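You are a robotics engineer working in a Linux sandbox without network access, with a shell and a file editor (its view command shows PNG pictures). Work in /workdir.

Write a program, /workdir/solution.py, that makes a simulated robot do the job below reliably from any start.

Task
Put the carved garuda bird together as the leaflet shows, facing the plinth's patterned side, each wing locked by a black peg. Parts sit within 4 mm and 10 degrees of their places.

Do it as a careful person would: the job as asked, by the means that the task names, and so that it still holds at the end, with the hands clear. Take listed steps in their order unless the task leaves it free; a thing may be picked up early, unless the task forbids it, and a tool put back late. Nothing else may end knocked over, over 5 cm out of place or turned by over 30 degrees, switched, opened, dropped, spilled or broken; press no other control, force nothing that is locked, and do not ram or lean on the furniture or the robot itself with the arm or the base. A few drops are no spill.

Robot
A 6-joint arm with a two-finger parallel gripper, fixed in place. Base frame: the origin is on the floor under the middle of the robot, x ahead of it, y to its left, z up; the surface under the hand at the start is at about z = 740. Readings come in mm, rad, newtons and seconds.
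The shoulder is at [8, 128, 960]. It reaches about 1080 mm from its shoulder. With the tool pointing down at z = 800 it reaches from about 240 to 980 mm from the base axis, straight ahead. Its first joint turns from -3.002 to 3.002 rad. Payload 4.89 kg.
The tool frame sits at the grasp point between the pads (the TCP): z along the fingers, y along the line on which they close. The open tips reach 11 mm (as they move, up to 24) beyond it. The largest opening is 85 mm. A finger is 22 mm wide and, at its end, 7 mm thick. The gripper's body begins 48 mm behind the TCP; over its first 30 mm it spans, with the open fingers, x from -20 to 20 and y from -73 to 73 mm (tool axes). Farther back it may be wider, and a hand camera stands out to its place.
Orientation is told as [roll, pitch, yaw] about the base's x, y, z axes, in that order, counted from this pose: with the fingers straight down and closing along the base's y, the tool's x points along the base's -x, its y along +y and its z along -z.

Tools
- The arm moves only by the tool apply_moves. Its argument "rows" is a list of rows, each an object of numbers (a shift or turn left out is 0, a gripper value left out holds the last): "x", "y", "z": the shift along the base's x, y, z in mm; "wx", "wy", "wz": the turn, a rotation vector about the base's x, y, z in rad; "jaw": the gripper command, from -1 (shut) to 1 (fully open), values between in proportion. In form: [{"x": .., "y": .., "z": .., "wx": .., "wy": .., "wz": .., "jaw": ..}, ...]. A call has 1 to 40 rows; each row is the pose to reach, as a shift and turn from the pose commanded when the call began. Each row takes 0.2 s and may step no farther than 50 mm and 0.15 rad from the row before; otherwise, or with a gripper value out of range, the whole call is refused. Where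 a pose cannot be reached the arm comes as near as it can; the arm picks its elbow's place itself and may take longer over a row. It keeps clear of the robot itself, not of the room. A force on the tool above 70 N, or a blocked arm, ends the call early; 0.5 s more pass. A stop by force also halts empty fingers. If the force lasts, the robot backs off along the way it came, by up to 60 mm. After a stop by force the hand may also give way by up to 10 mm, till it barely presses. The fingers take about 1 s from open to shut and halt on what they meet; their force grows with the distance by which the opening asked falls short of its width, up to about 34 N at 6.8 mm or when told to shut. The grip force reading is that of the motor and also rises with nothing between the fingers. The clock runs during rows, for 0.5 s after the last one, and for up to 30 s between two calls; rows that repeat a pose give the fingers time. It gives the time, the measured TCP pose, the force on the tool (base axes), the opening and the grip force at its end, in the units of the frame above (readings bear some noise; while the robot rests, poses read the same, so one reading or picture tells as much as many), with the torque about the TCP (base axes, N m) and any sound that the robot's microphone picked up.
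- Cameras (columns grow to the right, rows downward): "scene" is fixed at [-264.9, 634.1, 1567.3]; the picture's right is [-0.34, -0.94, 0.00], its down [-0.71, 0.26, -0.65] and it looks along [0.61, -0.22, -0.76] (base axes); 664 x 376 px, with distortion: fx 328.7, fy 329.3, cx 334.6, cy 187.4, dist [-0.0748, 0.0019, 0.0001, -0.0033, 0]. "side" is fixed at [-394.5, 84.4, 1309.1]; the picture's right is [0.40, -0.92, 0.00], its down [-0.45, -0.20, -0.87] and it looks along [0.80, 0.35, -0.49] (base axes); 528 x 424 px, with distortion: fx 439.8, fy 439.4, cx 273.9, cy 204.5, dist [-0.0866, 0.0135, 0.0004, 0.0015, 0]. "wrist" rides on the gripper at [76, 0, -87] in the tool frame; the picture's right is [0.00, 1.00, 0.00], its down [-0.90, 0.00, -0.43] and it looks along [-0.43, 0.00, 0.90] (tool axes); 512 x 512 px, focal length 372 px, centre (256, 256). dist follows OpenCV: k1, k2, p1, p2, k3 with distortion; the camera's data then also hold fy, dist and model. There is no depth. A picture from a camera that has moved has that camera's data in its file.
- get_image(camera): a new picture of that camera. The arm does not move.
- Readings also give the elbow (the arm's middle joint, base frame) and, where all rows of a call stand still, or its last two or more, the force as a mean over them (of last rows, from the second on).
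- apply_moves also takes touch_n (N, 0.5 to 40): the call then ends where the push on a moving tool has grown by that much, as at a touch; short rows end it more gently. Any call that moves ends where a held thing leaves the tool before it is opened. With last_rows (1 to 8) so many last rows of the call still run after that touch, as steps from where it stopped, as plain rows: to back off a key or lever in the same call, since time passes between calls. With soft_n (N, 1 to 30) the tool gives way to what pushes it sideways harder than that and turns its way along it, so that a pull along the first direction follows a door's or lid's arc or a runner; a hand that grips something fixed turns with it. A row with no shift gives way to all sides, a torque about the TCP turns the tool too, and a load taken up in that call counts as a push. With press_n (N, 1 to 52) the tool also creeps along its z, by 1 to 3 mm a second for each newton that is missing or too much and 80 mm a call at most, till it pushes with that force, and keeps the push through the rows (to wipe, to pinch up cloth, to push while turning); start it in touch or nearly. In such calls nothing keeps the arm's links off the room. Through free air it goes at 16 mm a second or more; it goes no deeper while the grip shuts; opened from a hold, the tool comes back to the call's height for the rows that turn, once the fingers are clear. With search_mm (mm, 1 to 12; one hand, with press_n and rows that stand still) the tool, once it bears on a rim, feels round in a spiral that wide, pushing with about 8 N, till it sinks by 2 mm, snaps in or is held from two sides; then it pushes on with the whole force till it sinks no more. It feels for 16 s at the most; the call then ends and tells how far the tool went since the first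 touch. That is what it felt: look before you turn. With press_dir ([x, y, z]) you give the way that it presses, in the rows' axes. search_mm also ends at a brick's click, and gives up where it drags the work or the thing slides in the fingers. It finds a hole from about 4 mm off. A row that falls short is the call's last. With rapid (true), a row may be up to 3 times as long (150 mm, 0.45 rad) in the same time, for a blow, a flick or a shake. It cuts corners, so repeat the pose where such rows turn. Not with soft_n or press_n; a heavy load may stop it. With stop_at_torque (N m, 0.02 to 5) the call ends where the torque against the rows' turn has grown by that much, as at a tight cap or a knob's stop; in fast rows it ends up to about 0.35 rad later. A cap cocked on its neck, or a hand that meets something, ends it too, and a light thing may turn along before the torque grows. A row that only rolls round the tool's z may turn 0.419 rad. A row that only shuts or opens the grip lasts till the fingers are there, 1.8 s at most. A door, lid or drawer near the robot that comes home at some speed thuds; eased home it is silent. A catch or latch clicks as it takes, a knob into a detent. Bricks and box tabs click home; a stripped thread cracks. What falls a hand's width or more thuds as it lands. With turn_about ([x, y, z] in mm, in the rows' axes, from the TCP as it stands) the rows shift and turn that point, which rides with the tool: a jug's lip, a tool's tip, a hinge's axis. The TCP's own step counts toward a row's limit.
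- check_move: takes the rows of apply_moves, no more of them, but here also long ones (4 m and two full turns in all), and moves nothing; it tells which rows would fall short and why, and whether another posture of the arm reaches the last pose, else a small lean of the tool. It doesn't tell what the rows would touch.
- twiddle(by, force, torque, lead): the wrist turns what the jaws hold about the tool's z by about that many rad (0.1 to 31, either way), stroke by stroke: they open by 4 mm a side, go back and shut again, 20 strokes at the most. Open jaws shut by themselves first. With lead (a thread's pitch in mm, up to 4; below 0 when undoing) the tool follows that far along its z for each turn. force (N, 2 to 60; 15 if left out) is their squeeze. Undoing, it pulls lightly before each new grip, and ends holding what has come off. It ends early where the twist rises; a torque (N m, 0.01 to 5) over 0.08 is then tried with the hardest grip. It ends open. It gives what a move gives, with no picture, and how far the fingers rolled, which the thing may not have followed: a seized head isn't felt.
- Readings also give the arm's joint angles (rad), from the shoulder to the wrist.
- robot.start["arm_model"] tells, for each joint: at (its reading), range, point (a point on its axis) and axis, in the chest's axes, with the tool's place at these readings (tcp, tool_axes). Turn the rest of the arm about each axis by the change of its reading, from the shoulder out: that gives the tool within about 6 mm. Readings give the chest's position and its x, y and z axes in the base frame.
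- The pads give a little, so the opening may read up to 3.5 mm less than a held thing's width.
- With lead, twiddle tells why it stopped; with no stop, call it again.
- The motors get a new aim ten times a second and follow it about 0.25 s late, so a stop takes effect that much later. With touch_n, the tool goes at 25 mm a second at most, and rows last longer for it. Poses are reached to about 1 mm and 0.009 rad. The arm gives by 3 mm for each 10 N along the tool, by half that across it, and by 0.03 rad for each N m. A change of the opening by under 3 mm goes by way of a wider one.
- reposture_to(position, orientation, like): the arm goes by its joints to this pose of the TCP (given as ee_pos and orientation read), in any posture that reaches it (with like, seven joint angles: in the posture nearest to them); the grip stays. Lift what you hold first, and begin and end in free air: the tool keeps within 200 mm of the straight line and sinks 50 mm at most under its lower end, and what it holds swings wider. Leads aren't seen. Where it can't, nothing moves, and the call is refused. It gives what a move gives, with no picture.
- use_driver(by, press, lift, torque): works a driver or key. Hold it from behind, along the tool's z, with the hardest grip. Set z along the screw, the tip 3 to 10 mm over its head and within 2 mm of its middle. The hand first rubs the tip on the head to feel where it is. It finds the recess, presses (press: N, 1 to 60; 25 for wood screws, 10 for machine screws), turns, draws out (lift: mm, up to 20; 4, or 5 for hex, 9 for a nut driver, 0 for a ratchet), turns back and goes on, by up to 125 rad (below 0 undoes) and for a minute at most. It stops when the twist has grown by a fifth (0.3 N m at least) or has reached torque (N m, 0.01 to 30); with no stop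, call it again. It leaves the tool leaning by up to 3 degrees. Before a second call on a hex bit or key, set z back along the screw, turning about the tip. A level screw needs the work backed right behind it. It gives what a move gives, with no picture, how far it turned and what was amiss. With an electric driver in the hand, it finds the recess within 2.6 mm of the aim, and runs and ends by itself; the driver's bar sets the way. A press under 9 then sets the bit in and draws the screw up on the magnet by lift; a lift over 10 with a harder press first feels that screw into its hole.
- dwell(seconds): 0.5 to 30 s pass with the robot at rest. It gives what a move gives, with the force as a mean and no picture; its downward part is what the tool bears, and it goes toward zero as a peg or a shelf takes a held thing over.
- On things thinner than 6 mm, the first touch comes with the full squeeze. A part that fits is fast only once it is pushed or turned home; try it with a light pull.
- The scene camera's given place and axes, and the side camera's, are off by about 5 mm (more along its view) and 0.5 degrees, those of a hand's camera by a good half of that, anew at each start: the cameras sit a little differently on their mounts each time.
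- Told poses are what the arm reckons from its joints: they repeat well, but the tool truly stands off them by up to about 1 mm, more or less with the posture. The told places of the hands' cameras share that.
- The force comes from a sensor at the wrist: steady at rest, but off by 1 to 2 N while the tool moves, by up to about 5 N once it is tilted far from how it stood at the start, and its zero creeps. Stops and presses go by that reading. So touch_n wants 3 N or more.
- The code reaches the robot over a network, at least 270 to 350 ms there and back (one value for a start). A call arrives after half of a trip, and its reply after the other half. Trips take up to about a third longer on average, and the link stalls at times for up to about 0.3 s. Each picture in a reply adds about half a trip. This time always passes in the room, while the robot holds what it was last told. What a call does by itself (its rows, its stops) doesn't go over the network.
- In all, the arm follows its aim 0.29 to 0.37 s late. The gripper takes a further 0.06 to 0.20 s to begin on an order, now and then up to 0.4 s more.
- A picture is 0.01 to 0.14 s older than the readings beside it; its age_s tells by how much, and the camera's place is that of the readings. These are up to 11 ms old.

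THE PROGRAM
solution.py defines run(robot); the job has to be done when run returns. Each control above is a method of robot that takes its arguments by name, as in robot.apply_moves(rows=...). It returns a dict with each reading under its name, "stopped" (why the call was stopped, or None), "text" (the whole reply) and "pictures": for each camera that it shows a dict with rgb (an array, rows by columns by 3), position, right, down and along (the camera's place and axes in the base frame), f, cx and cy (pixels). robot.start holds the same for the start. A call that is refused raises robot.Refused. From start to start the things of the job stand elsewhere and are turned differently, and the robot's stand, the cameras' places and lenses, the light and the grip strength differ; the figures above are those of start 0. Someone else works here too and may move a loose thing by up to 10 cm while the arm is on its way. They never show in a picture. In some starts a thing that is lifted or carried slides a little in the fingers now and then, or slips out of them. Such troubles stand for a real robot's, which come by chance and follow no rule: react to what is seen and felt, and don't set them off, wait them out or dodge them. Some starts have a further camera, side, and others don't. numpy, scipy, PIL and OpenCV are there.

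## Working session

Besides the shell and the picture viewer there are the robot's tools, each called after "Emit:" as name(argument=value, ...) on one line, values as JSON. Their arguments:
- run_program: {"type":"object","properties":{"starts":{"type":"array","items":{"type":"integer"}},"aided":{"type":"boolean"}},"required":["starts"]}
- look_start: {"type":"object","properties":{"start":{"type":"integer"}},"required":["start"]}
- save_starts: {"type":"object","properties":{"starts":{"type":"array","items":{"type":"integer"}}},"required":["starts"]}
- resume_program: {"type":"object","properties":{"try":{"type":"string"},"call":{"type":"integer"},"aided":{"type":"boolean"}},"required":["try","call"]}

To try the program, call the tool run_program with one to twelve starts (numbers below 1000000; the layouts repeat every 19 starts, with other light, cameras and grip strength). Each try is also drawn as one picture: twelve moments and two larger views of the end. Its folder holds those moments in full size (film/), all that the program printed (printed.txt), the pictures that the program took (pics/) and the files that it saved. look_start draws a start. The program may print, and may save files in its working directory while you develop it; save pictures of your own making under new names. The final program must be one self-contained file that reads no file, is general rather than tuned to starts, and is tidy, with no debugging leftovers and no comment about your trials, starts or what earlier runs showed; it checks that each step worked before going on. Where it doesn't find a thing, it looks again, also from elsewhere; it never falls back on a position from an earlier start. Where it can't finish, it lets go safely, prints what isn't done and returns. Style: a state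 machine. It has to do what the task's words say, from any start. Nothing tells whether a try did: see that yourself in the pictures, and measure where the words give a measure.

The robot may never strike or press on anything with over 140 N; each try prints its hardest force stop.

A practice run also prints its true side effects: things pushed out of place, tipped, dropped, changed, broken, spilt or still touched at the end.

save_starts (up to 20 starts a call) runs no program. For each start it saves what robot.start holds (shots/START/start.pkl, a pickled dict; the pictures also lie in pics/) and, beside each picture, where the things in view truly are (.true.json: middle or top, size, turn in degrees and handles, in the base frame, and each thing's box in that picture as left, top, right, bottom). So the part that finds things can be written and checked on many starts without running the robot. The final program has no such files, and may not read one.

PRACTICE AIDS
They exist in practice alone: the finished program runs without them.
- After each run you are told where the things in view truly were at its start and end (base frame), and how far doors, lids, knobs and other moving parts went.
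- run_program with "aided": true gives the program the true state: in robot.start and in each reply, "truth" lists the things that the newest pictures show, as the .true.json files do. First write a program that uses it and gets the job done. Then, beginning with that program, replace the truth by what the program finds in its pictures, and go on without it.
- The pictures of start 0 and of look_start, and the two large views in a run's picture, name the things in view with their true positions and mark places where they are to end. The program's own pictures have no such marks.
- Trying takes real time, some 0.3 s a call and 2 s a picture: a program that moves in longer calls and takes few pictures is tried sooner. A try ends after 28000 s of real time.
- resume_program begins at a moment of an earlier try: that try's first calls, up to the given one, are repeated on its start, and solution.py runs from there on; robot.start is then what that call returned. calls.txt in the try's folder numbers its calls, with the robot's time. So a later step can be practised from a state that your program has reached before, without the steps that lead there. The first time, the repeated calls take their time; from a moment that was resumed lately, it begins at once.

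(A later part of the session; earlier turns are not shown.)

```bash
cd /workdir && wc -l src/* && cat dev/build.sh dev/trace.py && cat src/k_*.py
```

```text
   92 src/a_geometry.py
  184 src/b_shapes.py
  167 src/c_parts.py
   95 src/d_kinematics.py
  220 src/e_pictures.py
  221 src/f_finding.py
  117 src/g_space.py
  187 src/h_grasps.py
  105 src/i_arm.py
  161 src/j_scene.py
  239 src/k_lookout.py
  280 src/l_job.py
 2068 total
#!/bin/bash
# usage: build.sh [STOP expr] [resume pickle]
cd /workdir
cat src/*.py > solution.py
python3 - "$1" "$2" >> solution.py <<'P'
import sys
print(f'\nSTOP = {sys.argv[1] or "False"!r}\nRESUME = {sys.argv[2] and "/workdir/"+sys.argv[2]!r}')
P
cat dev/trace.py >> solution.py
python3 -c "import solution" && echo built


# ---- development trace ----
import sys, time, pickle, os, io, traceback, resource
np.set_printoptions(precision=2, suppress=True, linewidth=200)
cv2.setNumThreads(1)
exec(open('/workdir/dev/tools.py').read())
class Tap:
    def __init__(s, robot): s.r = robot; s.start = robot.start; s.Refused = robot.Refused; s.n = 0; s.truth = robot.start.get('truth'); s.clock = 0; s.pics = 0
    def __getattr__(s, name):
        def call(**kw):
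            t = time.time()
            try: o = getattr(s.r, name)(**kw)
            except s.Refused as e:
                s.n += 1; print(f'    #{s.n} {name} REFUSED {e}'); raise
            s.n += 1; s.truth = o.get('truth') or s.truth; s.clock = o.get('clock', s.clock)
            if name == 'apply_moves':
                r = kw['rows'][-1]
                print(f"    #{s.n} move {len(kw['rows'])} {np.round([r[k] for k in 'xyz'],1)} j{r.get('jaw',9):.1f} t{kw.get('touch_n')} -> {o['ee_pos']} F{o['force']} w{o['width']} {o['stopped'] or ''}", *[f'{k}:{v}' for k, v in o.items() if k not in s.start and 'joints allow' not in k and k != 'mean force'])
            elif name == 'get_image':
                s.pic = o['pictures'][kw['camera']]
            elif name == 'check_move':
                if 'would fall short' in o: 
                    import re; r = kw['rows'][int(re.search(r'row (\d+)', o['text'])[1]) - 1]; A = JOB.arm.aim
                    T = pose(turn([r['wx'], r['wy'], r['wz']])[:3, :3] @ A[:3, :3], A[:3, 3] + [r[k] for k in 'xyz'])
                    print(f'    #{s.n} check q', np.round(joints_for(T), 3).tolist(), o['text'][:200])
            else: print(f'    #{s.n} {name}', o['text'][:200].replace('\n', ' '))
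            return o
        return call
def truth_near(kind, p):
    c = [t for t in (TAP.truth or []) if NAMES.get(t['name']) == kind]
    return min(c, key=lambda t: length(np.array(t['centre']) - p)) if c else None
def vs(thing):
    c = apply(thing.pose, TC[thing.kind]); t = truth_near(thing.kind, c)
    return show(thing) + (f" | err {np.round(c - t['centre'], 1)} tyaw {t['yaw']:.0f} ttilt {t['tilt']}" if t else '')
def wrap_fn(owner, name, after):
    f = owner[name] if isinstance(owner, dict) else getattr(owner, name)
    def g(*a, **k):
        t = time.process_time(); o = f(*a, **k); after(o, time.process_time() - t, *a, **k); return o
    if isinstance(owner, dict): owner[name] = g
    else: setattr(owner, name, g)
def on_look(v, dt, arm, *a, **k):
    v.n = TAP.n; os.makedirs('v', exist_ok=True)
    p = dict(TAP.pic); p['rgb'] = cv2.imencode('.png', p['rgb'], [cv2.IMWRITE_PNG_COMPRESSION, 1])[1]
    dump(dict(pic=p, opening=arm.opening, mount=arm.mount, cast=np.median(arm.casts, axis=0), truth=TAP.truth, job=JOB), f'v/{TAP.n:04d}.pkl')
    print(f'    #{TAP.n} look eye {np.round(v.eye)}')
def on_like(o, dt, thing, B):
    if sys._getframe(2).f_code.co_name in ('<lambda>', 'best_fit'): return
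    print(f'      like {o:.2f} [{sys._getframe(2).f_code.co_name}] {vs(thing)}')
def on_best(o, dt, G, *a, **k):
    print(f'      best {o[1]:.2f} [{sys._getframe(2).f_code.co_name} {len(G)}] {vs(o[0])}')
wrap_fn(globals(), 'best_fit', on_best)
def on_sight(o, dt, job, *a, **k):
    o = job.misfit(); pl = job.plan.place; H = job.arm.tool @ job.arm.held.pose; G = nearest_same(pl.kind, job.plan.goal, H)
    g0 = inverse(job.plan.grasp.frame); h = job.arm.held.pose
    print(f'  sight {dt:.1f}s out {o[0] - pl.depth:.1f} gap {o[0]:.1f} tipoff {apply(inverse(G) @ H, pl.tip) - pl.tip} ang {o[2] / DEG:.1f} inhand {apply(h, job.plan.grasp.point) - apply(g0, job.plan.grasp.point)} {turn_between(g0, h) / DEG}')
    for n in {'plinth', pl.parent}: print('      ', vs(job.scene.bird[n]))
def on_plans(o, dt, part, *a, **k):
    print(f'  plans {len(o)} {dt:.1f}s')
    for p in o[:1]:
        g = p.grasp; print(f'     {p.place and p.place.name} w{g.width} open {g.opening}/{p.opening} lift {g.lift} cost {g.cost:.1f} short {p.short} tcp {g.frame[:3, 3]} z {g.frame[:3, 2]} y {g.frame[:3, 1]} lean {np.arccos(-(part.pose @ g.frame)[2, 2] * .99999) / DEG:.0f}/{np.arccos(-(p.goal @ g.frame)[2, 2] * .99999) / DEG:.0f}')
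def on_seated(o, dt, lk, place, *a, **k):
    o, mer = o
    if o: m = lk.scene.misfit(place, o); print(f'  SEATED {place.name} like {mer:.2f} gap {m[0]:.2f} beside {m[1]:.2f} ang {m[2] / DEG:.1f} {vs(o)}')
wrap_fn(Arm, 'look', on_look); wrap_fn(globals(), 'likeness', on_like); wrap_fn(Job, 'sight', on_sight)
wrap_fn(Lookout, 'find_seated', on_seated)
for _n in ('fitting_plans', 'resting_plans'):
    if _n in globals(): wrap_fn(globals(), _n, on_plans)
def run(robot):
    global TAP, JOB
    out = sys.stdout; sys.stdout = open('log.txt', 'w', buffering=1)
    TAP = Tap(robot); JOB = job = Job(TAP); state = State.SURVEY; t0 = time.time()
    if RESUME:
        d = undump(RESUME, TAP); JOB = job = d['job']; state = State[d['state']]; TAP.n = d['n']
    try:
        while state is not State.DONE:
            os.makedirs('s', exist_ok=True); dump(dict(job=job, state=state.name, n=TAP.n), f's/{TAP.n:04d}_{state.name}.pkl')
            print(f'== {state.name} {job.part and job.part.kind} #{TAP.n} clock {TAP.clock} cpu {time.process_time():.0f} real {time.time() - t0:.0f}')
            if eval(STOP): break
            last, state = state, job.step(state)
            if last.name in ('SURVEY', 'SEARCH', 'CALIBRATE', 'FINISH'):
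                D = inverse(CAMERA_MOUNT) @ job.arm.mount; print('  mount', D[:3, 3], turn_between(np.eye(4), D) / DEG, 'missing', job.scene.missing(FURNITURE + PARTS))
                for t in job.scene.things(): print('   HAVE', vs(t))
    except Exception:
        traceback.print_exc(file=sys.stdout); traceback.print_exc(file=out)
    msg = f'END {state.name} undone {[p.name for p in job.undone()]} clock {TAP.clock} cpu {time.process_time():.0f} real {time.time() - t0:.0f} MB {resource.getrusage(0).ru_maxrss // 1024}'
    print(msg); print(msg, file=out); sys.stdout = out


# ----------------------------------------------------------------------------
# Looking: the pictures that keep the scene true.
# ----------------------------------------------------------------------------

SURVEY_HEIGHT = TABLE_Z + 350
GOOD_LIKENESS = 0.7
SEATED_LIKENESS = 0.45
GONE_LIKENESS = 0.3

# How far each part may sit off its seat through the play in its joint, in mm and degrees.
PLAY = collections.defaultdict(lambda: ((0.25, 0.25, 0.2), (1.5, 1.5, 3)),
                               leg=((0.25, 0.25, 0.2), (0.5, 0.5, 3)),
                               body=((1.5, 1.5, 0.2), (0.5, 0.5, 2)),
                               wing=((0.7, 0.3, 0.3), (2, 2, 2)),
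                               peg=((0.2, 0.2, 0.3), (0.7, 0.7, 0.1)))


def true_mount(plinth, backdrops):
    """Where the camera sits on the hand, judged by views of the plinth from all sides."""
    guess = Guess(plinth, (10, 10, 0.3), (0.1, 0.1, 5))
    spread = np.r_[guess.spread, 4, 4, 4, 0.01, 0.01, 0.01]
    change = np.zeros(12)
    for reach in (16, 10, 6, 4, 3, 2):
        thing, rates, measures = guess.moved(change[:6]), [], []
        for backdrop in backdrops(CAMERA_MOUNT @ shift(*change[6:9]) @ turn(change[9:])):
            view, outline = backdrop.view, Outline(thing, backdrop, 5.0)
            rates.append(np.c_[outline.rates(thing.centre),
                               -outline.rates(view.eye) @ np.kron(np.eye(2), view.pose[:3, :3])])
            measures.append(evidence(outline, reach))
        change += robust_step(np.vstack(rates), *np.hstack(measures), reach / 3, change, spread)
    return CAMERA_MOUNT @ shift(*change[6:9]) @ turn(change[9:]), guess.moved(change[:6])


def in_sight(thing, backdrop, share=0.6):
    return backdrop.shows(backdrop.view.local(thing.cloud))[1].mean() > share


def nudged(thing, mm, degrees):
    """The guess that a thing rests as it did, but shifted and turned a little."""
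    if thing.kind in FURNITURE:
        return standing(thing, mm, degrees)
    return Guess(thing, (mm, mm, mm / 8), (degrees / 8, degrees / 8, degrees))


def swayed(guess, shifts):
    """A guess, and the same shifted by each of some vectors."""
    mm, degrees = guess.spread[:3], guess.spread[3:] / DEG
    return [guess] + [Guess(guess.thing.at(shift(*vector) @ guess.thing.pose), mm, degrees,
                            shift(*vector) @ guess.frame) for vector in shifts]


class Lookout:
    """Takes pictures with the hand's camera, and keeps the scene true to them."""

    def __init__(self, arm, scene):
        self.arm, self.scene = arm, scene
        self.chart = TableMap()

    def view_of(self, target, distance, elevation, space, screens=(), earlier=(), apart=55):
        """A view of a point, from the nearest side that is well apart from the earlier views."""
        sides = [np.arctan2(*view.pose[1::-1, 0]) - np.pi / 2 for view in earlier]
        options = []
        for azimuth, steeper, farther in itertools.product(np.arange(0, 360, 15) * DEG,
                                                           (0, 12, 25), (1, 1.3)):
            tool = vantage(target, distance * farther, azimuth, (elevation + steeper) * DEG)
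            if joints_for(tool) is not None:
                crowding = sum(max(0, apart - abs(wrap(azimuth - side)) / DEG) for side in sides)
                options.append((effort(self.arm.aim, tool) + steeper / 8 + 6 * farther + crowding / 6,
                                tool))
        clear = (tool for _, tool in sorted(options, key=lambda option: option[0])
                 if space.reaches(tool)
                 and space.passes([tool], [hand_at(np.eye(4), WIDE_OPEN)], 20, space.floor)
                 and not hidden(target, apply(tool, CAMERA_MOUNT[:3, 3]), screens))
        for tool in itertools.islice(clear, 0, 16, 2):
            if self.arm.travel(tool, space, WIDE_OPEN):
                return self.arm.look()
        return None

    def views_of(self, target, distance, elevations, screens=(), apart=55):
        space, views = self.scene.space(), []
        for elevation in elevations:
            view = self.view_of(target, distance, elevation, space, screens, views, apart)
            views += [view] if view else []
        if not views:
            raise Mishap('there is no room to look from')
        return views

    def survey(self):
        """Views of the whole table from above everything that stands on it."""
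        self.arm.go(raised(self.arm.aim, SURVEY_HEIGHT), 40)
        views, view, seen = [], self.arm.look(), 0
        while view and len(views) < 20:
            views.append(view)
            seen = seen + self.chart.add(view)
            self.scene.table = self.chart.table()
            space = Space(self.scene.table, [], SURVEY_HEIGHT - 65)
            spots = [spot for spot in self.chart.wanted_spots(seen, view.eye)
                     if all(unit(other.local(spot))[2] < 0.95 for other in views)]
            fresh = (self.view_of(spot, 450, 80, space) for spot in spots[:40:2])
            view = next(filter(None, fresh), None)
        return views

    def calibrate(self, earlier):
        """Measure the camera's place on the hand, and put earlier views right by it."""
        def backdrops(mount):
            for view in views + earlier:
                view.pose = view.tool @ mount
            return self.scene.backdrops(views, plinth)

        plinth = self.scene.bird['plinth']
        views = self.views_of(plinth.centre, 250, (45, 85, 45, 65, 45),
                              self.scene.things(plinth), apart=65)
        mount, fitted = true_mount(plinth, backdrops)
        if likeness(fitted, backdrops(mount)) < GOOD_LIKENESS:
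            self.scene.bird.clear()
            raise Mishap('the plinth is not where it was')
        self.arm.mount, self.scene.bird['plinth'] = mount, best_look_alike(fitted, backdrops(mount))
        return views

    def review(self, views, *but):
        """Fit the loose things that are in sight anew, and note those that have gone."""
        scene = self.scene
        for thing in [thing for thing in scene.loose if thing not in but]:
            near = [view for view in views if view.index(view.project(thing.centre))
                    and length(view.eye - thing.centre) < 520]
            backdrops = [backdrop for backdrop in scene.backdrops(near[-4:], thing)
                         if in_sight(thing, backdrop)]
            if backdrops:
                fitted, merit = best_fit([nudged(thing, 4, 6)], backdrops)
                if merit > LEAST_LIKENESS:
                    thing.pose = fitted.pose
                elif merit < GONE_LIKENESS:
                    scene.lose(thing)

    def locate(self, part):
        """Measure a loose part from close by."""
        scene = self.scene
        views = self.views_of(part.centre, 140 + part.shape.radius, (38, 60, 38), scene.things(part))
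        self.review(views, part)
        backdrops = scene.backdrops(views, part)
        fits = [best_look_alike(thing, backdrops)
                for thing in (part, rough_poses(part.kind, backdrops, part.centre)[0])]
        merits = [likeness(thing, backdrops) for thing in fits]
        if max(merits) < LEAST_LIKENESS:
            scene.lose(part)
            raise Mishap(f'the {part.kind} is not where it was')
        part.pose = fits[np.argmax(merits)].pose

    def search_near(self, point, elevations):
        """Look round a point of the table for whatever is missing."""
        views = self.views_of(np.r_[point[:2], TABLE_Z + 10], 330, elevations, apart=80)
        self.review(views)
        self.scene.discover(FURNITURE + PARTS, views, point, 260)

    def find_bird(self):
        """Find the plinth anew, with all that stands on it."""
        scene, centre = self.scene, self.scene.bird['plinth'].centre
        views = self.views_of(centre, 400, (75, 55, 55))
        plinth = search('plinth', scene.backdrops(views, *scene.bird.values()), scene.places(centre))
        if not plinth:
            raise Mishap('the plinth is not to be seen')
        scene.move('plinth', plinth)

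    def check_bird(self, target, names):
        """Measure how some parts sit, and note those of all the bird's parts that are gone."""
        scene = self.scene
        for _ in range(2):
            views = self.views_of(apply(scene.bird['plinth'].pose, target), 200, (33, 42))
            merits = self.track_bird(views)
            if merits['plinth'] > LEAST_LIKENESS:
                break
            self.find_bird()
        else:
            raise Mishap('the plinth is not where it was')
        for place in PLACES.values():
            thing = scene.bird.get(place.name)
            if thing and (place.name in names or merits[place.name] < LEAST_LIKENESS):
                seated, merit = self.find_seated(place, views)
                if merit > SEATED_LIKENESS:
                    scene.bird[place.name] = seated
                elif any(in_sight(thing, backdrop, 0.2) for backdrop in scene.backdrops(views, thing)):
                    scene.take_off(place.name)
        self.review(views)

    def track_bird(self, views, also=(), sways=()):
        """Fit the plinth, then each part within the play of its joint; gives their likenesses."""
        scene, merits = self.scene, {}
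        for name in scene.bird:
            thing = scene.bird[name]
            if name == 'plinth':
                guess = standing(thing, 3, 2)
            else:
                place = PLACES[name]
                seat = scene.seat(place, 0 if scene.is_home(place) else scene.gap(place))
                guess = Guess(thing.at(seat), *PLAY[thing.kind], seat)
            fitted, merits[name] = best_fit(swayed(guess, sways if name in ('plinth', 'body') else ()),
                                            scene.backdrops(views, thing, also=also))
            scene.move(name, fitted if merits[name] > GONE_LIKENESS else guess.thing)
        return merits

    def find_seated(self, place, views):
        """The part in a place, however far in it is, and its likeness."""
        mm, degrees = PLAY[place.kind]
        seats = [self.scene.seat(place, gap) for gap in np.arange(0, place.depth, 4)]
        return best_fit([Guess(Thing(place.kind, seat), mm + 3 * np.abs(place.way),
                               np.multiply(degrees, 2), seat) for seat in seats],
                        self.scene.backdrops(views, self.scene.bird.get(place.name)))

    def fit_held(self, view, grasp, mm, degrees, motions=(np.eye(4),)):
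        """The held part as a view shows it, in the tool's frame, and its likeness."""
        held = self.arm.held.at(view.tool @ inverse(grasp.frame))
        pinch = pose(view.tool[:3, :3], apply(held.pose, grasp.point))
        guesses = [Guess(held.at(pinch @ motion @ inverse(pinch) @ held.pose), mm, degrees, pinch)
                   for motion in motions]
        held, merit = best_fit(guesses, self.scene.backdrops([view]))
        return held.at(inverse(view.tool) @ held.pose), merit

    def note_held(self, part, grasp):
        """See how a part sits in the fingers that have just shut on it."""
        view = self.arm.look(touching=True)
        self.arm.held, grasp.frame = part, inverse(part.pose) @ view.tool
        self.arm.held, grasp.likeness = self.fit_held(view, grasp, (0.5, 0.7, 0.1), (0.3, 0.1, 2))
        grasp.frame = inverse(self.arm.held.pose)

    def track_held(self, view, grasp):
        """Fit the held part; if it has slid in the fingers, the grasp is noted anew."""
        held, merit = self.fit_held(view, grasp, (0.5, 0.3, 0.1), (0.3, 0.3, 2))
        drift = np.linalg.norm(apply(grasp.frame, held.vertices) - held.shape.vertices, axis=1)
        if np.median(drift) > 0.8 or merit < grasp.likeness - 0.1:
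            down = -view.tool[2, :3] * (1, 0, 1)
            motions = [shift(*down * mm) for mm in (0, 4, 8)]
            motions += [turn(angle * DEG * axis) for axis in (EY, held.pose[:3, 2] * 2)
                        for angle in (-16, -8, 8, 16)]
            slid, better = self.fit_held(view, grasp, (0.5, 0.3, 0.5) + 4 * np.abs(down), (1, 2, 8), motions)
            if better > merit - 0.02:
                held, grasp.frame, grasp.likeness = slid, inverse(slid.pose), better
        self.arm.held = held
```

```bash
cd /workdir && cat src/l_*.py
```

```text
# ----------------------------------------------------------------------------
# The job, as a state machine. Each state's method returns the next state.
# ----------------------------------------------------------------------------

State = enum.Enum('State', 'SURVEY CHOOSE SEARCH LOCATE APPROACH PICK CARRY INSERT PRESS '
                           'SET_DOWN RELEASE CHECK RECOVER FINISH GIVE_UP DONE')
HOVER = 6.0
MOST_SETBACKS = 12

# Where to aim in turn: heights for a wing, which binds if low but not if a little high;
# for the other parts, steps along and across the camera's line of sight.
WING_LIFTS = (1, 3, 5, -1, 2, 7, -3)
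NUDGES = ((0, 0), (0, 0), (1.3, 0), (-1.3, 0), (0, 1.3), (0, -1.3), (2.6, 0), (-2.6, 0))


class Job:
    def __init__(self, robot):
        self.arm, self.scene = Arm(robot), Scene()
        self.lookout = Lookout(self.arm, self.scene)
        self.part, self.places, self.plan = None, [], None
        self.fewest_undone, self.setbacks = len(PLACES), 0

    def step(self, state):
        try:
            return getattr(self, state.name.lower())()
        except Mishap as mishap:
            print(f'{state.name}: {mishap}')
            self.setbacks += 1
            return State.RECOVER if self.setbacks < MOST_SETBACKS else State.GIVE_UP

    def undone(self):
        return [place for place in PLACES.values() if not self.scene.is_home(place)]

    def survey(self):
        """Find everything on the table, and measure the camera against the plinth."""
        views = self.lookout.survey()
        self.scene.loose.clear()
        self.scene.discover(FURNITURE + PARTS, views)
        if not self.scene.bird:
            raise Mishap('the plinth is not to be seen')
        self.lookout.review(views + self.lookout.calibrate(views))
        return State.CHOOSE

    def choose(self):
        """Take up the first step of the leaflet that is not done."""
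        scene, undone = self.scene, self.undone()
        if len(undone) < self.fewest_undone:
            self.fewest_undone, self.setbacks = len(undone), 0
        if not undone:
            return State.FINISH
        if self.setbacks >= MOST_SETBACKS:
            return State.GIVE_UP
        self.plan, self.places = None, [place for place in undone if place.kind == undone[0].kind]
        for place in self.places:
            if place.name in scene.bird:
                self.setbacks += 1
                # A peg that stays far out stands on its wing's tenon.
                if place.kind == 'peg' and scene.gap(place) > 14 and self.setbacks % 2:
                    place = PLACES[place.name.replace('peg', 'wing')]
                self.part, self.places = scene.bird[place.name], [place]
                return State.APPROACH
        parts = [thing for thing in scene.loose if thing.kind == undone[0].kind]
        if scene.lost or not parts:
            return State.SEARCH
        self.part = max(parts, key=lambda part: tilt_of(part.pose))
        return State.LOCATE

    def search(self):
        """Look where things were lost; failing that, everywhere, and behind the large things."""
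        scene, kind = self.scene, self.places[0].kind
        if scene.lost:
            thing = scene.lost.pop()
            if thing.kind in scene.missing(FURNITURE + PARTS):
                self.lookout.search_near(thing.centre, (70, 50, 50))
            return State.CHOOSE
        scene.discover(FURNITURE + PARTS, self.lookout.survey())
        for thing in scene.things():
            if thing.kind in FURNITURE and kind in scene.missing(PARTS):
                self.lookout.search_near(thing.centre, (35, 35, 35, 35))
        if not any(thing.kind == kind for thing in scene.loose):
            self.setbacks += 3
            raise Mishap(f'no {kind} is to be seen')
        return State.CHOOSE

    def locate(self):
        self.lookout.locate(self.part)
        return State.APPROACH

    def plans(self):
        scene, part = self.scene, self.part
        space = scene.space(part)
        goals = {place: same_poses(part.kind, scene.goal(place)) for place in self.places}
        if part not in scene.loose:
            goals = {place: [nearest_same(part.kind, goals[place][0], part.pose)] for place in goals}
        yield from fitting_plans(part, goals, space)[:12]
        if part in scene.loose:
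            self.setbacks += 1
            yield from resting_plans(part, goals, space, scene.free_spots(part))[:12]

    def approach(self):
        """Choose a grasp, and bring the open hand up to it."""
        for self.plan in self.plans():
            ready = self.part.pose @ self.plan.grasp.frame @ shift(z=-APPROACH)
            if self.arm.travel(ready, self.scene.space(), self.plan.grasp.opening):
                return State.PICK
        raise Mishap(f'the {self.part.kind} is out of reach')

    def pick(self):
        """Make sure that the part is still there, grip it, and see how it sits in the fingers."""
        arm, scene, part, grasp = self.arm, self.scene, self.part, self.plan.grasp
        fitted, merit = best_fit([nudged(part, 0.7, 1)], scene.backdrops([arm.look()], part))
        if merit < SEATED_LIKENESS:
            raise Mishap(f'the {part.kind} has been moved')
        part.pose = fitted.pose
        tool = part.pose @ grasp.frame
        if not arm.feel(tool, 4, 6):
            if length((arm.tool - tool)[:3, 3]) > 3:
                raise Mishap(f'something is in the way to the {part.kind}')
            arm.go(shift(z=0.5) @ arm.aim)
        arm.grip(0)
        if abs(arm.opening - grasp.width) > 4:
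            arm.grip(grasp.opening)
            raise Mishap(f'the fingers missed the {part.kind}')
        scene.remove(part)
        self.lookout.note_held(part, grasp)
        return State.PRESS if self.plan.place and self.is_entered() else State.CARRY

    def tool_at(self, gap, offset=(0, 0, 0)):
        """The tool's pose with which the held part is so far short of its place."""
        frame = self.plan.place.drawn_out(self.plan.goal, gap)
        return shift(*offset) @ frame @ inverse(self.arm.held.pose)

    def misfit(self):
        return self.plan.place.misfit(self.arm.tool @ self.arm.held.pose, self.plan.goal)

    def is_entered(self):
        gap, beside, _ = self.misfit()
        return -8 < gap < self.plan.place.depth - 5 and beside < 10

    def carry(self):
        """Lift the part, and bring it before its place or over its spot on the table."""
        arm, plan = self.arm, self.plan
        arm.go(shift(z=plan.grasp.lift) @ arm.aim, 6)
        end = (self.tool_at(plan.place.depth + STAND_OFF) if plan.place
               else shift(z=STAND_OFF) @ plan.goal @ inverse(arm.held.pose))
        if not arm.travel(end, self.scene.space()):
            raise Mishap(f'there is no way to carry the {self.part.kind}')
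        return State.INSERT if plan.place else State.SET_DOWN

    def sight(self, touching=False):
        """Look at the held part and the bird, and put the goal right."""
        arm, plan = self.arm, self.plan
        view = arm.look(touching)
        if not touching:
            self.lookout.track_held(view, plan.grasp)
        sways = np.outer((3, 6, 9), plan.goal[:3, :3] @ plan.place.way)
        merits = self.lookout.track_bird([view], [arm.held.at(view.tool @ arm.held.pose)],
                                         sways if touching and self.part.kind == 'wing' else ())
        if max(merits['plinth'], merits[plan.place.parent]) < SEATED_LIKENESS:
            raise Mishap('the bird is not where it was')
        plan.goal = nearest_same(self.part.kind, self.scene.goal(plan.place), plan.goal)

    def offsets(self):
        if self.part.kind == 'wing':
            return np.outer(WING_LIFTS, EZ)
        eye = apply(self.arm.aim, CAMERA_MOUNT[:3, 3])
        along = unit((self.plan.goal[:3, 3] - eye) * (1, 1, 0))
        return np.array(NUDGES) @ [along, np.cross(EZ, along)]

    def insert(self):
        """Line the part up by sight and push it in gently; if it meets the rim, aim anew."""
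        arm, place = self.arm, self.plan.place
        self.sight()
        for offset in self.offsets():
            arm.feel(self.tool_at(place.depth + HOVER, offset), 3, 8)
            self.sight()
            mouth = self.tool_at(place.depth + 3, offset)
            arm.follow(line(arm.aim, mouth, 5) + line(mouth, self.tool_at(self.plan.short - 2, offset), 2), touch=5)
            self.sight(touching=True)
            if self.is_entered() and (place.kind != 'wing' or self.misfit()[0] < 10):
                return State.PRESS
            arm.follow(line(arm.aim, mouth, 4))
        raise Mishap(f'the {place.name} does not go in')

    def press(self):
        """Push a part that has entered its place the rest of the way."""
        for force in (6, 9, 12):
            if self.misfit()[0] > self.plan.short + 1:
                self.arm.feel(self.tool_at(self.plan.short - 2), 1.5, force)
                self.sight(touching=True)
        return State.RELEASE

    def set_down(self):
        """Lower the part till it stands."""
        arm, plan = self.arm, self.plan
        self.lookout.track_held(arm.look(), plan.grasp)
        tool = plan.goal @ inverse(arm.held.pose)
        if arm.feel(shift(z=16) @ tool, 3, 6):
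            arm.feel(shift(z=-4) @ tool, 1.2, 3)
        return State.RELEASE

    def release(self):
        """Open the fingers and draw them back."""
        arm, plan = self.arm, self.plan
        part, arm.held = arm.held.at(arm.tool @ arm.held.pose), None
        if plan.place:
            self.scene.add(plan.place, part)
        else:
            self.scene.loose.append(part)
        arm.grip(plan.opening)
        arm.go(arm.aim @ shift(z=-APPROACH), 6)
        self.part = part
        return State.CHECK if plan.place else State.LOCATE

    def check(self):
        """See whether the part sits in its place."""
        place, plinth = self.plan.place, self.scene.bird['plinth']
        target = apply(inverse(plinth.pose), self.scene.ideal(place.name)[:3, 3]) + 15 * EZ
        self.lookout.check_bird(np.minimum(target, 140), [place.name])
        return State.CHOOSE

    def recover(self):
        """Get clear after a mishap; a part that is still held goes back to where it was."""
        arm, scene, plan = self.arm, self.scene, self.plan
        if arm.held and arm.opening > 2:
            if plan.place and self.is_entered():
                return State.RELEASE
            spot = self.part.centre if plan.place else scene.free_spots(self.part)[self.setbacks % 3]
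            goal = shift(*(spot - self.part.centre)[:2]) @ self.part.pose
            if plan.place and self.misfit()[1] < 10:
                arm.go(self.tool_at(plan.place.depth + STAND_OFF), 6)
            self.plan = Plan(plan.grasp, goal, plan.grasp.opening)
            return State.CARRY
        dropped, arm.held = arm.held, None
        if dropped:
            scene.lost.append(dropped.at(arm.tool @ dropped.pose))
        back = arm.aim @ shift(z=-30)
        if scene.table and scene.space().reaches(back, 5.0):
            arm.feel(back, 5, 15)
        if not scene.bird:
            return State.SURVEY
        if plan and plan.place and length((arm.tool - plan.goal)[:2, 3]) < 200:
            if plan.place.name not in scene.bird:
                scene.add(plan.place, self.part.at(plan.place.drawn_out(plan.goal, 5)))
            return State.CHECK
        return State.CHOOSE

    def finish(self):
        """Check every part once more, and take the hand away."""
        self.lookout.check_bird((0, 0, 120), PLACES)
        if self.undone():
            self.setbacks += 1
            return State.CHOOSE
        self.arm.travel(shift(z=80) @ self.arm.aim, self.scene.space())
        print('The bird is put together.')
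        return State.DONE

    def give_up(self):
        """Lay down what is held, get clear, and say what is left."""
        arm, scene = self.arm, self.scene
        try:
            if arm.held and arm.opening > 2:
                spot = scene.free_spots(self.part)[0]
                arm.travel(shift(*(spot - arm.aim[:3, 3])[:2]) @ arm.aim, scene.space())
                arm.feel(shift(z=TABLE_Z - arm.aim[2, 3]) @ arm.aim, 3, 5)
            arm.held = None
            arm.grip(min(WIDE_OPEN, arm.opening + 20))
            arm.feel(shift(z=80) @ arm.aim, 5, 15)
        except Mishap as mishap:
            print(f'GIVE_UP: {mishap}')
        print('Not done:', ', '.join(place.name for place in self.undone()) or 'the last check')
        return State.DONE


def run(robot):
    job, state = Job(robot), State.SURVEY
    while state is not State.DONE:
        state = job.step(state)
```

```bash
cd /workdir && cat src/g_*.py src/h_*.py src/i_*.py
```

```text
# ----------------------------------------------------------------------------
# Free space, and ways through it.
# ----------------------------------------------------------------------------

CARRY_HEIGHT = TABLE_Z + 110


def line(start, end, step):
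    """Poses from just after the start to the end, near enough to each other to be rows."""
    count = max(length((end - start)[:3, 3]) / step, length(turn_between(start, end)) / 0.14)
    count = int(np.ceil(count - 1e-6))
    return [blend(start, end, k / count) for k in range(1, count + 1)]


def sweep(start, end, straightness, step):
    """Poses that turn as the joints would turn, on a more or less straight way."""
    first, last = joints_for(start), joints_for(end)
    if first is None or last is None:
        return None
    count = int(max(length((end - start)[:3, 3]) / step, np.abs(last - first).max() / 0.12)) + 1
    poses = [start]
    for share in np.arange(1, count + 1) / count:
        frame = arm_frames(first + share * (last - first))[3]
        frame[:3, 3] += straightness * (blend(start, end, share) - frame)[:3, 3]
        poses += line(poses[-1], frame, step)
    return poses[1:]


def raised(frame, height):
    return shift(z=max(0.0, height - frame[2, 3])) @ frame


class Space:
    """The room that some things on the table leave to the arm."""

    def __init__(self, table, things, floor=TABLE_Z + 20):
        self.floor = floor
        nothing = np.zeros((0, 3))
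        self.fine = np.vstack([nothing, *[t.cloud for t in things if t.kind != 'leaflet']])
        self.coarse = np.vstack([STAND.cloud, *[t.cloud for t in things if t.kind == 'leaflet']])
        self.boards = [t for t in things if t.kind in FURNITURE]
        self.sparse = np.vstack([self.fine[::12], self.coarse[::3]])
        # Walls may stand anywhere beyond the table and the robot's own place.
        room = np.vstack([table.vertices, ring(480, 0, *BASE[:2])])[:, :2]
        self.walls = ConvexHull(room).equations

    def to_walls(self, points):
        return -(points[:, :2] @ self.walls[:, :2].T + self.walls[:, 2]).max()

    def reaches(self, tool, margin=15.0):
        """Whether the arm gets to a pose, clear of the room, the things and itself."""
        joints = joints_for(tool)
        if joints is None:
            return False
        links = arm_links(joints)
        wrist = links[4:].reshape(-1, 3)
        hand = hand_at(tool, WIDE_OPEN).vertices
        return margin < min(self.to_walls(wrist) - 45, wrist[:, 2].min() - TABLE_Z - 45,
                            distance_to_lines(hand, links[:3]) - 65,
                            distance_to_lines(wrist, links[:3]) - 110,
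                            distance_to_lines(hand, links[3:4]) - 45,
                            distance_to_lines(self.sparse, links[3:]) - 45)

    def clearance(self, thing, within=25.0):
        corners = thing.vertices
        return min(thing.distance(self.fine, within), thing.distance(self.coarse, within + 10) - 10,
                   *[board.distance(corners, within) for board in self.boards])

    def passes(self, poses, load, margin, height=TABLE_Z):
        """Whether the things that ride on the tool stay clear all along some poses."""
        for tool in poses:
            for thing in load:
                thing = thing.at(tool @ thing.pose)
                if thing.vertices[:, 2].min() < height or self.clearance(thing, margin) < margin - 1e-6:
                    return False
        return all(self.reaches(tool, 5.0) for tool in poses)

    def in_the_open(self, tool, load):
        """A pose, backed along the fingers if that brings it out from under something."""
        for distance in range(0, 181, 20):
            backed = tool @ shift(z=-distance)
            if distance and not self.passes([backed], load, 1.0):
                break
            if self.passes([shift(z=up) @ backed for up in (10, 25, 45, 70, 100)], load, 1.0):
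                return backed
        return tool

    def ways(self, start, end, load, step):
        """Clear ways from one pose to another, up, across and down, the straightest first."""
        out, into = self.in_the_open(start, load), self.in_the_open(end, load)
        floor = max(self.floor, CARRY_HEIGHT * (length((into - out)[:2, 3]) > 150))
        for straightness in (1.0, 0.5, 0.0):
            for height in np.arange(min(out[2, 3], into[2, 3]), TABLE_Z + 480, 20):
                first, last = raised(out, height), raised(into, height)
                across = sweep(first, last, straightness, step)
                if across and self.passes([first, *across], load, 18.0, floor):
                    up = line(start, out, step) + line(out, first, step)
                    down = line(last, into, step) + line(into, end, step)
                    if self.passes(up + down, load, 1.0):
                        yield up + across + down
                    break


def vantage(target, distance, azimuth, elevation):
    """The tool's pose from which the camera looks at a point, with the fingers above it."""
    along = heading(azimuth) * np.cos(elevation) - EZ * np.sin(elevation)
    right = heading(azimuth + np.pi / 2)
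    camera = pose(np.c_[right, np.cross(along, right), along], target - along * distance)
    return camera @ inverse(CAMERA_MOUNT)


def effort(start, end):
    """Roughly how long it takes to go between two poses that are both in reach."""
    first, last = joints_for(start), joints_for(end)
    return 0.0 if first is None else np.abs(last - first) @ (2, 2, 1, 0.5, 1, 1)


# ----------------------------------------------------------------------------
# Grasps that suit both where a part lies and where it is to go.
# ----------------------------------------------------------------------------

# Where a part can be pinched: the middle, the line of closing (None for any line across
# a round part), the width, and how much worse than the best pinch that is.
PINCHES = {
    'leg': [((0, 0, 57), None, 22, 0), ((0, 0, 73), None, 8, 4)],
    'body': [((0, 0, 32), EX, 56, 0), ((0, 0, 20), EX, 56, 2),
             *[((x, y, 28), EZ, 56, 2) for x, y in ((0, -25), (0, 25), (-14, 0), (14, 0),
                                                    (-10, -23), (10, -23), (-10, 23), (10, 23))]],
    'wing': [((48, 0, 14), EY, 7, 0), ((65, 0, 30), EY, 7, 1), ((85, 0, 35), EY, 7, 2),
             ((100, 0, 62), EY, 7, 4), ((33, 0, 7), (-0.34, 0, 0.94), 48, 4),
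             ((82, 0, 32), (-0.67, 0, 0.74), 68, 5), ((20, 0, 2), EZ, 36, 6)],
    'peg': [((0, 0, 37.5), None, 12, 0), ((0, 0, 16), None, 5, 5), ((0, 0, 23.5), EZ, 47, 7)],
    'tail': [((0, 0, 62), EY, 7, 0), ((0, 0, 80), EY, 7, 1), ((0, 0, 97), EY, 7, 3),
             ((0, 0, 74), EX, 75, 4), ((0, 0, 7), EX, 16, 7)],
    'neck': [((0, 0, 37), None, 20, 0), ((0, 0, 18), None, 25, 3), ((0, 0, 28), EZ, 56, 7)],
    'head': [((0, 0, 16), EX, 34, 0), ((0, -10, 14), EY, 60, 3), ((0, 0, 16), EZ, 32, 3)],
    'crest': [((0, 0, 28), EY, 7, 0), ((0, 0, 28), EX, 42, 4), ((0, 0, 5), EX, 14, 6),
              ((0, 0, 22.5), EZ, 45, 7)]}

# Where on the pad the pinch lies: across it, back from its tip, and how much worse that is.
PAD_SPOTS = [(0, 14, 0), (0, 9, 0.2), (0, 6, 0.5), (0, 4, 1), (0, 2.2, 3),
             *[(side * x, back, cost) for side in SIDES
               for x, back, cost in ((5, 4, 1.2), (7.7, 3.3, 1.5), (9.5, 1.5, 5))]]
APPROACH = 45.0
STAND_OFF = 25.0
LOOSE_DEPTH = {'peg': 12.0}


class Grasp:
    """The tool's pose in a part's frame, with what it takes to come and go."""

    def __init__(self, frame, point, width, cost):
        self.frame, self.point, self.width, self.cost = frame, point, width, cost
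        self.opening, self.lift, self.likeness = WIDE_OPEN, 0.0, 0.0


class Plan:
    """A grasp, and where and how far to open it again: at a place, or on the table."""

    def __init__(self, grasp, goal, opening, place=None, short=0.0):
        self.grasp, self.goal, self.opening = copy.copy(grasp), goal, opening
        self.place, self.short = place, short


def lean_cost(tool):
    return (np.arccos(np.clip(-tool[2, 2], -1, 1)) / (45 * DEG)) ** 2


def blindness(grasp, point):
    """How much worse a grasp is because the camera has a point behind the fingers."""
    point, pinch = apply(inverse(grasp.frame @ CAMERA_MOUNT), [point, grasp.point])
    return 5 * ramp(point[1] / point[2] - pinch[1] / pinch[2], -0.08, 0.05)


def above_table(tool, opening):
    return (hand_shape(opening).vertices @ tool[2, :3]).min() + tool[2, 3] - TABLE_Z


def closing_lines(part, axis):
    if axis is not None:
        return [side * unit(axis) for side in SIDES]
    if abs(part.pose[2, 2]) > 0.94:
        return [heading(angle * DEG) for angle in range(0, 360, 30)]
    level = unit(np.cross(part.pose[2, :3], EZ))
    return [side * apply(turn(angle * DEG * EZ), level) for side in SIDES for angle in (0, -20, 20)]


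def grasps_of(part):
    """The grasps that keep the hand above the table, the best first."""
    grasps, sunk = [], max(0.0, TABLE_Z - part.vertices[:, 2].min())
    for point, axis, width, cost in PINCHES[part.kind]:
        for closing in closing_lines(part, axis):
            across = unit(np.cross(closing, -EZ if abs(closing[2]) < 0.6 else EY))
            pinch = pose(np.c_[across, closing, np.cross(across, closing)], point)
            for angle, (x, back, extra) in itertools.product(range(0, 360, 15), PAD_SPOTS):
                frame = pinch @ turn(angle * DEG * EY) @ shift(-x, 0, back - finger_tip(width))
                tool = part.pose @ frame
                if tool[2, 2] < 0 and above_table(tool, width) + sunk > 0.7:
                    price = cost + extra + lean_cost(tool) + 3 * abs(tool[2, 1])
                    grasps.append(Grasp(frame, np.array(point, float), width, price))
    return sorted(grasps, key=lambda grasp: grasp.cost)


def room_to_open(part, grasp, space, extras):
    """The first opening with which the hand can come and go, and its clearance; or None."""
    tool = part.pose @ grasp.frame
    backed = [tool @ shift(z=-distance) for distance in (0, 12, 27, APPROACH)]
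    if not (space.reaches(tool) and space.reaches(backed[-1])):
        return None
    clearance = space.clearance(hand_at(tool, grasp.width), 6.0)
    for extra in extras if clearance > 0.6 else ():
        opening = min(WIDE_OPEN, grasp.width + extra)
        hands = [hand_at(frame, opening) for frame in backed]
        least = min(space.clearance(hand, clearance) for hand in hands)
        if (least > min(clearance - 0.1, extra / 5)
                and all(hand.distance(part.cloud, 2) > 1 for hand in hands)):
            return opening, least
    return None


def takes(part, grasp, space):
    """The clearance with which a grasp can take a part where it lies, or None."""
    tool, shut = part.pose @ grasp.frame, [hand_at(np.eye(4), grasp.width)]
    room = (hand_at(tool, grasp.width + 2).distance(part.cloud, 1) > 0
            and room_to_open(part, grasp, space, (24, 14, 8)))
    lifts = room and list(itertools.takewhile(
        lambda lift: space.passes([shift(z=lift) @ tool], shut, 0.6), (5, 12, 25)))
    if not lifts:
        return None
    grasp.opening, grasp.lift = room[0], lifts[-1]
    return room[1]


def leaves(part, grasp, place, goal, space):
    """A plan to fit a part at a place with a grasp, and its clearance; or None."""
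    for short in np.arange(0, LOOSE_DEPTH.get(part.kind, 0) + 1, 3):
        frame = place.drawn_out(goal, short)
        room = (above_table(frame @ grasp.frame, grasp.width) > 5
                and room_to_open(part.at(frame), grasp, space, (16, 10, 6)))
        way_in = [place.drawn_out(goal, out) @ grasp.frame
                  for out in np.linspace(short, place.depth + STAND_OFF, 5)]
        if room and space.passes(way_in, [hand_at(np.eye(4), grasp.width)], 1.0):
            return Plan(grasp, goal, room[0], place, short), room[1]
    return None


def fitting_plans(part, goals, space, most=60):
    """Plans that take a part straight to one of some places, the best first."""
    options = []
    for grasp, (place, poses) in itertools.product(grasps_of(part), goals.items()):
        if (place.tip - grasp.point) @ place.way > place.depth:
            cost = grasp.cost + blindness(grasp, place.tip) + lean_cost(poses[0] @ grasp.frame)
            options += [(cost, grasp, place, goal) for goal in poses]
    plans, taken = [], functools.cache(lambda grasp: takes(part, grasp, space))
    for cost, grasp, place, goal in sorted(options, key=lambda option: option[0]):
        if len(plans) >= most or (len(plans) >= 6 and cost > min(price for price, _ in plans)):
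            break
        found = ((goal @ grasp.frame)[2, 2] < 0.1 and taken(grasp)
                 and leaves(part, grasp, place, goal, space))
        if found:
            plan, clearance = found
            roll = max(abs(joints_for(frame @ grasp.frame)[5])
                       for frame in (part.pose, place.drawn_out(goal, plan.short)))
            plans.append((cost + 2 / taken(grasp) + 3 / clearance + plan.short / 10
                          + 6 / plan.opening + (roll / 2.7) ** 8, plan))
    return [plan for _, plan in sorted(plans, key=lambda entry: entry[0])]


@functools.cache
def rests(kind):
    """The poses in which a part stays put on a table at the origin, the most upright first."""
    shape, found = SHAPES[kind], []
    corners = shape.vertices - shape.skin(1500)[0].mean(0)
    planes = ConvexHull(corners).equations
    for plane in planes[np.argsort(-planes[:, 3])]:
        frame = turn(turn_onto(plane[:3], -EZ))
        rocked = (apply(frame, corners) @ unit(ring(0.05, -1, count=8)).T).max(0)
        if rocked.min() > -plane[3] and all(other[2, :3] @ frame[2, :3] < 0.8 for other in found):
            frame = frame @ shift(*-shape.centre)
            found.append(shift(z=-apply(frame, shape.vertices)[:, 2].min()) @ frame)
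    return sorted(found, key=tilt_of)


def resting_plans(part, goals, space, spots):
    """Plans that set a part down for a new grasp; first those after which it can be fitted."""
    grasps = [grasp for grasp in grasps_of(part) if takes(part, grasp, space)]
    makeshifts = []
    for rest in rests(part.kind):
        level = [grasp for grasp in grasps
                 if above_table(shift(z=TABLE_Z) @ rest @ grasp.frame, grasp.width) > 0.5]
        level.sort(key=lambda grasp: grasp.cost + lean_cost(rest @ grasp.frame))
        plans = []
        for grasp, spot, yaw in itertools.product(level[:12], spots, range(0, 360, 45)):
            goal = upright(spot, yaw * DEG) @ rest
            room = len(plans) < 8 and room_to_open(part.at(goal), grasp, space, (16, 10, 6))
            plans += [Plan(grasp, goal, room[0])] if room else []
        plans.sort(key=lambda plan: effort(part.pose @ plan.grasp.frame, plan.goal @ plan.grasp.frame))
        good = [plan for plan in plans[::2] if fitting_plans(part.at(plan.goal), goals, space, 1)]
        if good:
            return good
        makeshifts += plans[::-1]
    return makeshifts


# ----------------------------------------------------------------------------
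# Driving the arm.
# ----------------------------------------------------------------------------

class Mishap(Exception):
    """A step went otherwise than planned."""


class Dropped(Mishap):
    """The held part has left the fingers."""


class Arm:
    """Moves the tool through poses in the base frame, and takes pictures."""

    def __init__(self, robot):
        self.robot, self.reading = robot, robot.start
        self.mount, self.bias = CAMERA_MOUNT, np.zeros(6)
        self.held, self.casts = None, []
        self.aim = self.tool

    @property
    def tool(self):
        """The measured pose, made to agree with the camera's."""
        axes = pose(Rotation.from_euler('xyz', self.reading['orientation']).as_matrix())
        return shift(*self.reading['ee_pos'] + self.bias[:3]) @ turn(self.bias[3:]) @ axes @ DOWN

    @property
    def opening(self):
        return float(np.clip(self.reading['width'], 0, WIDE_OPEN))

    @property
    def load(self):
        """The hand and what it holds, in the tool's frame."""
        return [hand_at(np.eye(4), self.opening)] + ([self.held] if self.held else [])

    def look(self, touching=False):
        picture = self.robot.get_image(camera='wrist')['pictures']['wrist']
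        self.casts.append(colour_cast(picture['rgb']))
        view = View(picture, self.opening, self.mount, np.median(self.casts, axis=0))
        self.bias += 0.2 * np.r_[(view.tool - self.tool)[:3, 3], turn_between(self.tool, view.tool)]
        if not touching:
            self.aim = blend(self.aim, view.tool, 0.6)
        return view

    def rows(self, poses, opening=None):
        jaw = {} if opening is None else {'jaw': float(2 * opening / WIDE_OPEN - 1)}
        shifts = [np.r_[(frame - self.aim)[:3, 3], turn_between(self.aim, frame)] for frame in poses]
        return [dict(zip(('x', 'y', 'z', 'wx', 'wy', 'wz'), row.tolist()), **jaw) for row in shifts]

    def can_follow(self, poses):
        picks = np.unique(np.linspace(0, len(poses) - 1, 40).round().astype(int))
        try:
            reply = self.robot.check_move(rows=self.rows([poses[k] for k in picks]))
        except self.robot.Refused:
            return False
        return 'would fall short' not in reply

    def follow(self, poses, opening=None, touch=None):
        """Go through the poses; False if a touch of so many newtons ended that early."""
        limits = {} if touch is None else {'touch_n': touch}
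        for first in range(0, len(poses), 40):
            batch = poses[first:first + 40]
            try:
                self.reading = self.robot.apply_moves(rows=self.rows(batch, opening), **limits)
            except self.robot.Refused as refusal:
                raise Mishap(f'a move was refused: {refusal}') from refusal
            stopped = self.reading['stopped']
            astray = (length((self.tool - batch[-1])[:3, 3]) > 3
                      or length(turn_between(self.tool, batch[-1])) > 0.03)
            self.aim = self.tool if stopped or astray else batch[-1]
            if self.held and ('left the tool' in (stopped or '') or self.opening < 2):
                raise Dropped(f'the {self.held.kind} slipped out of the fingers')
            if touch and (stopped or astray):
                return False
            if stopped or astray:
                raise Mishap(stopped or 'the arm fell short of its aim')
        return True

    def eased(self, poses):
        """The poses with a short last step, which lets the arm end just on its aim."""
        before = ([self.aim] + poses)[-2]
        distance = length((poses[-1] - before)[:3, 3])
        share = 1 - 3 / distance if distance > 6 else 0.5
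        return poses[:-1] + [blend(before, poses[-1], share), poses[-1]]

    def go(self, end, step=12.0):
        self.follow(self.eased(line(self.aim, end, step) or [end]))

    def feel(self, end, step, force):
        """Go straight toward a pose; False if something was in the way."""
        return self.follow(line(self.aim, end, step), touch=force)

    def travel(self, end, space, opening=None):
        """Go to a pose by a clear way; False if there is none."""
        load = self.load + ([] if opening is None else [hand_at(np.eye(4), opening)])
        for way in space.ways(self.aim, end, load, 30 if self.held else 45):
            if self.can_follow(way):
                return self.follow(self.eased(way), opening)
        return False

    def grip(self, opening):
        self.follow([self.aim], opening)
```

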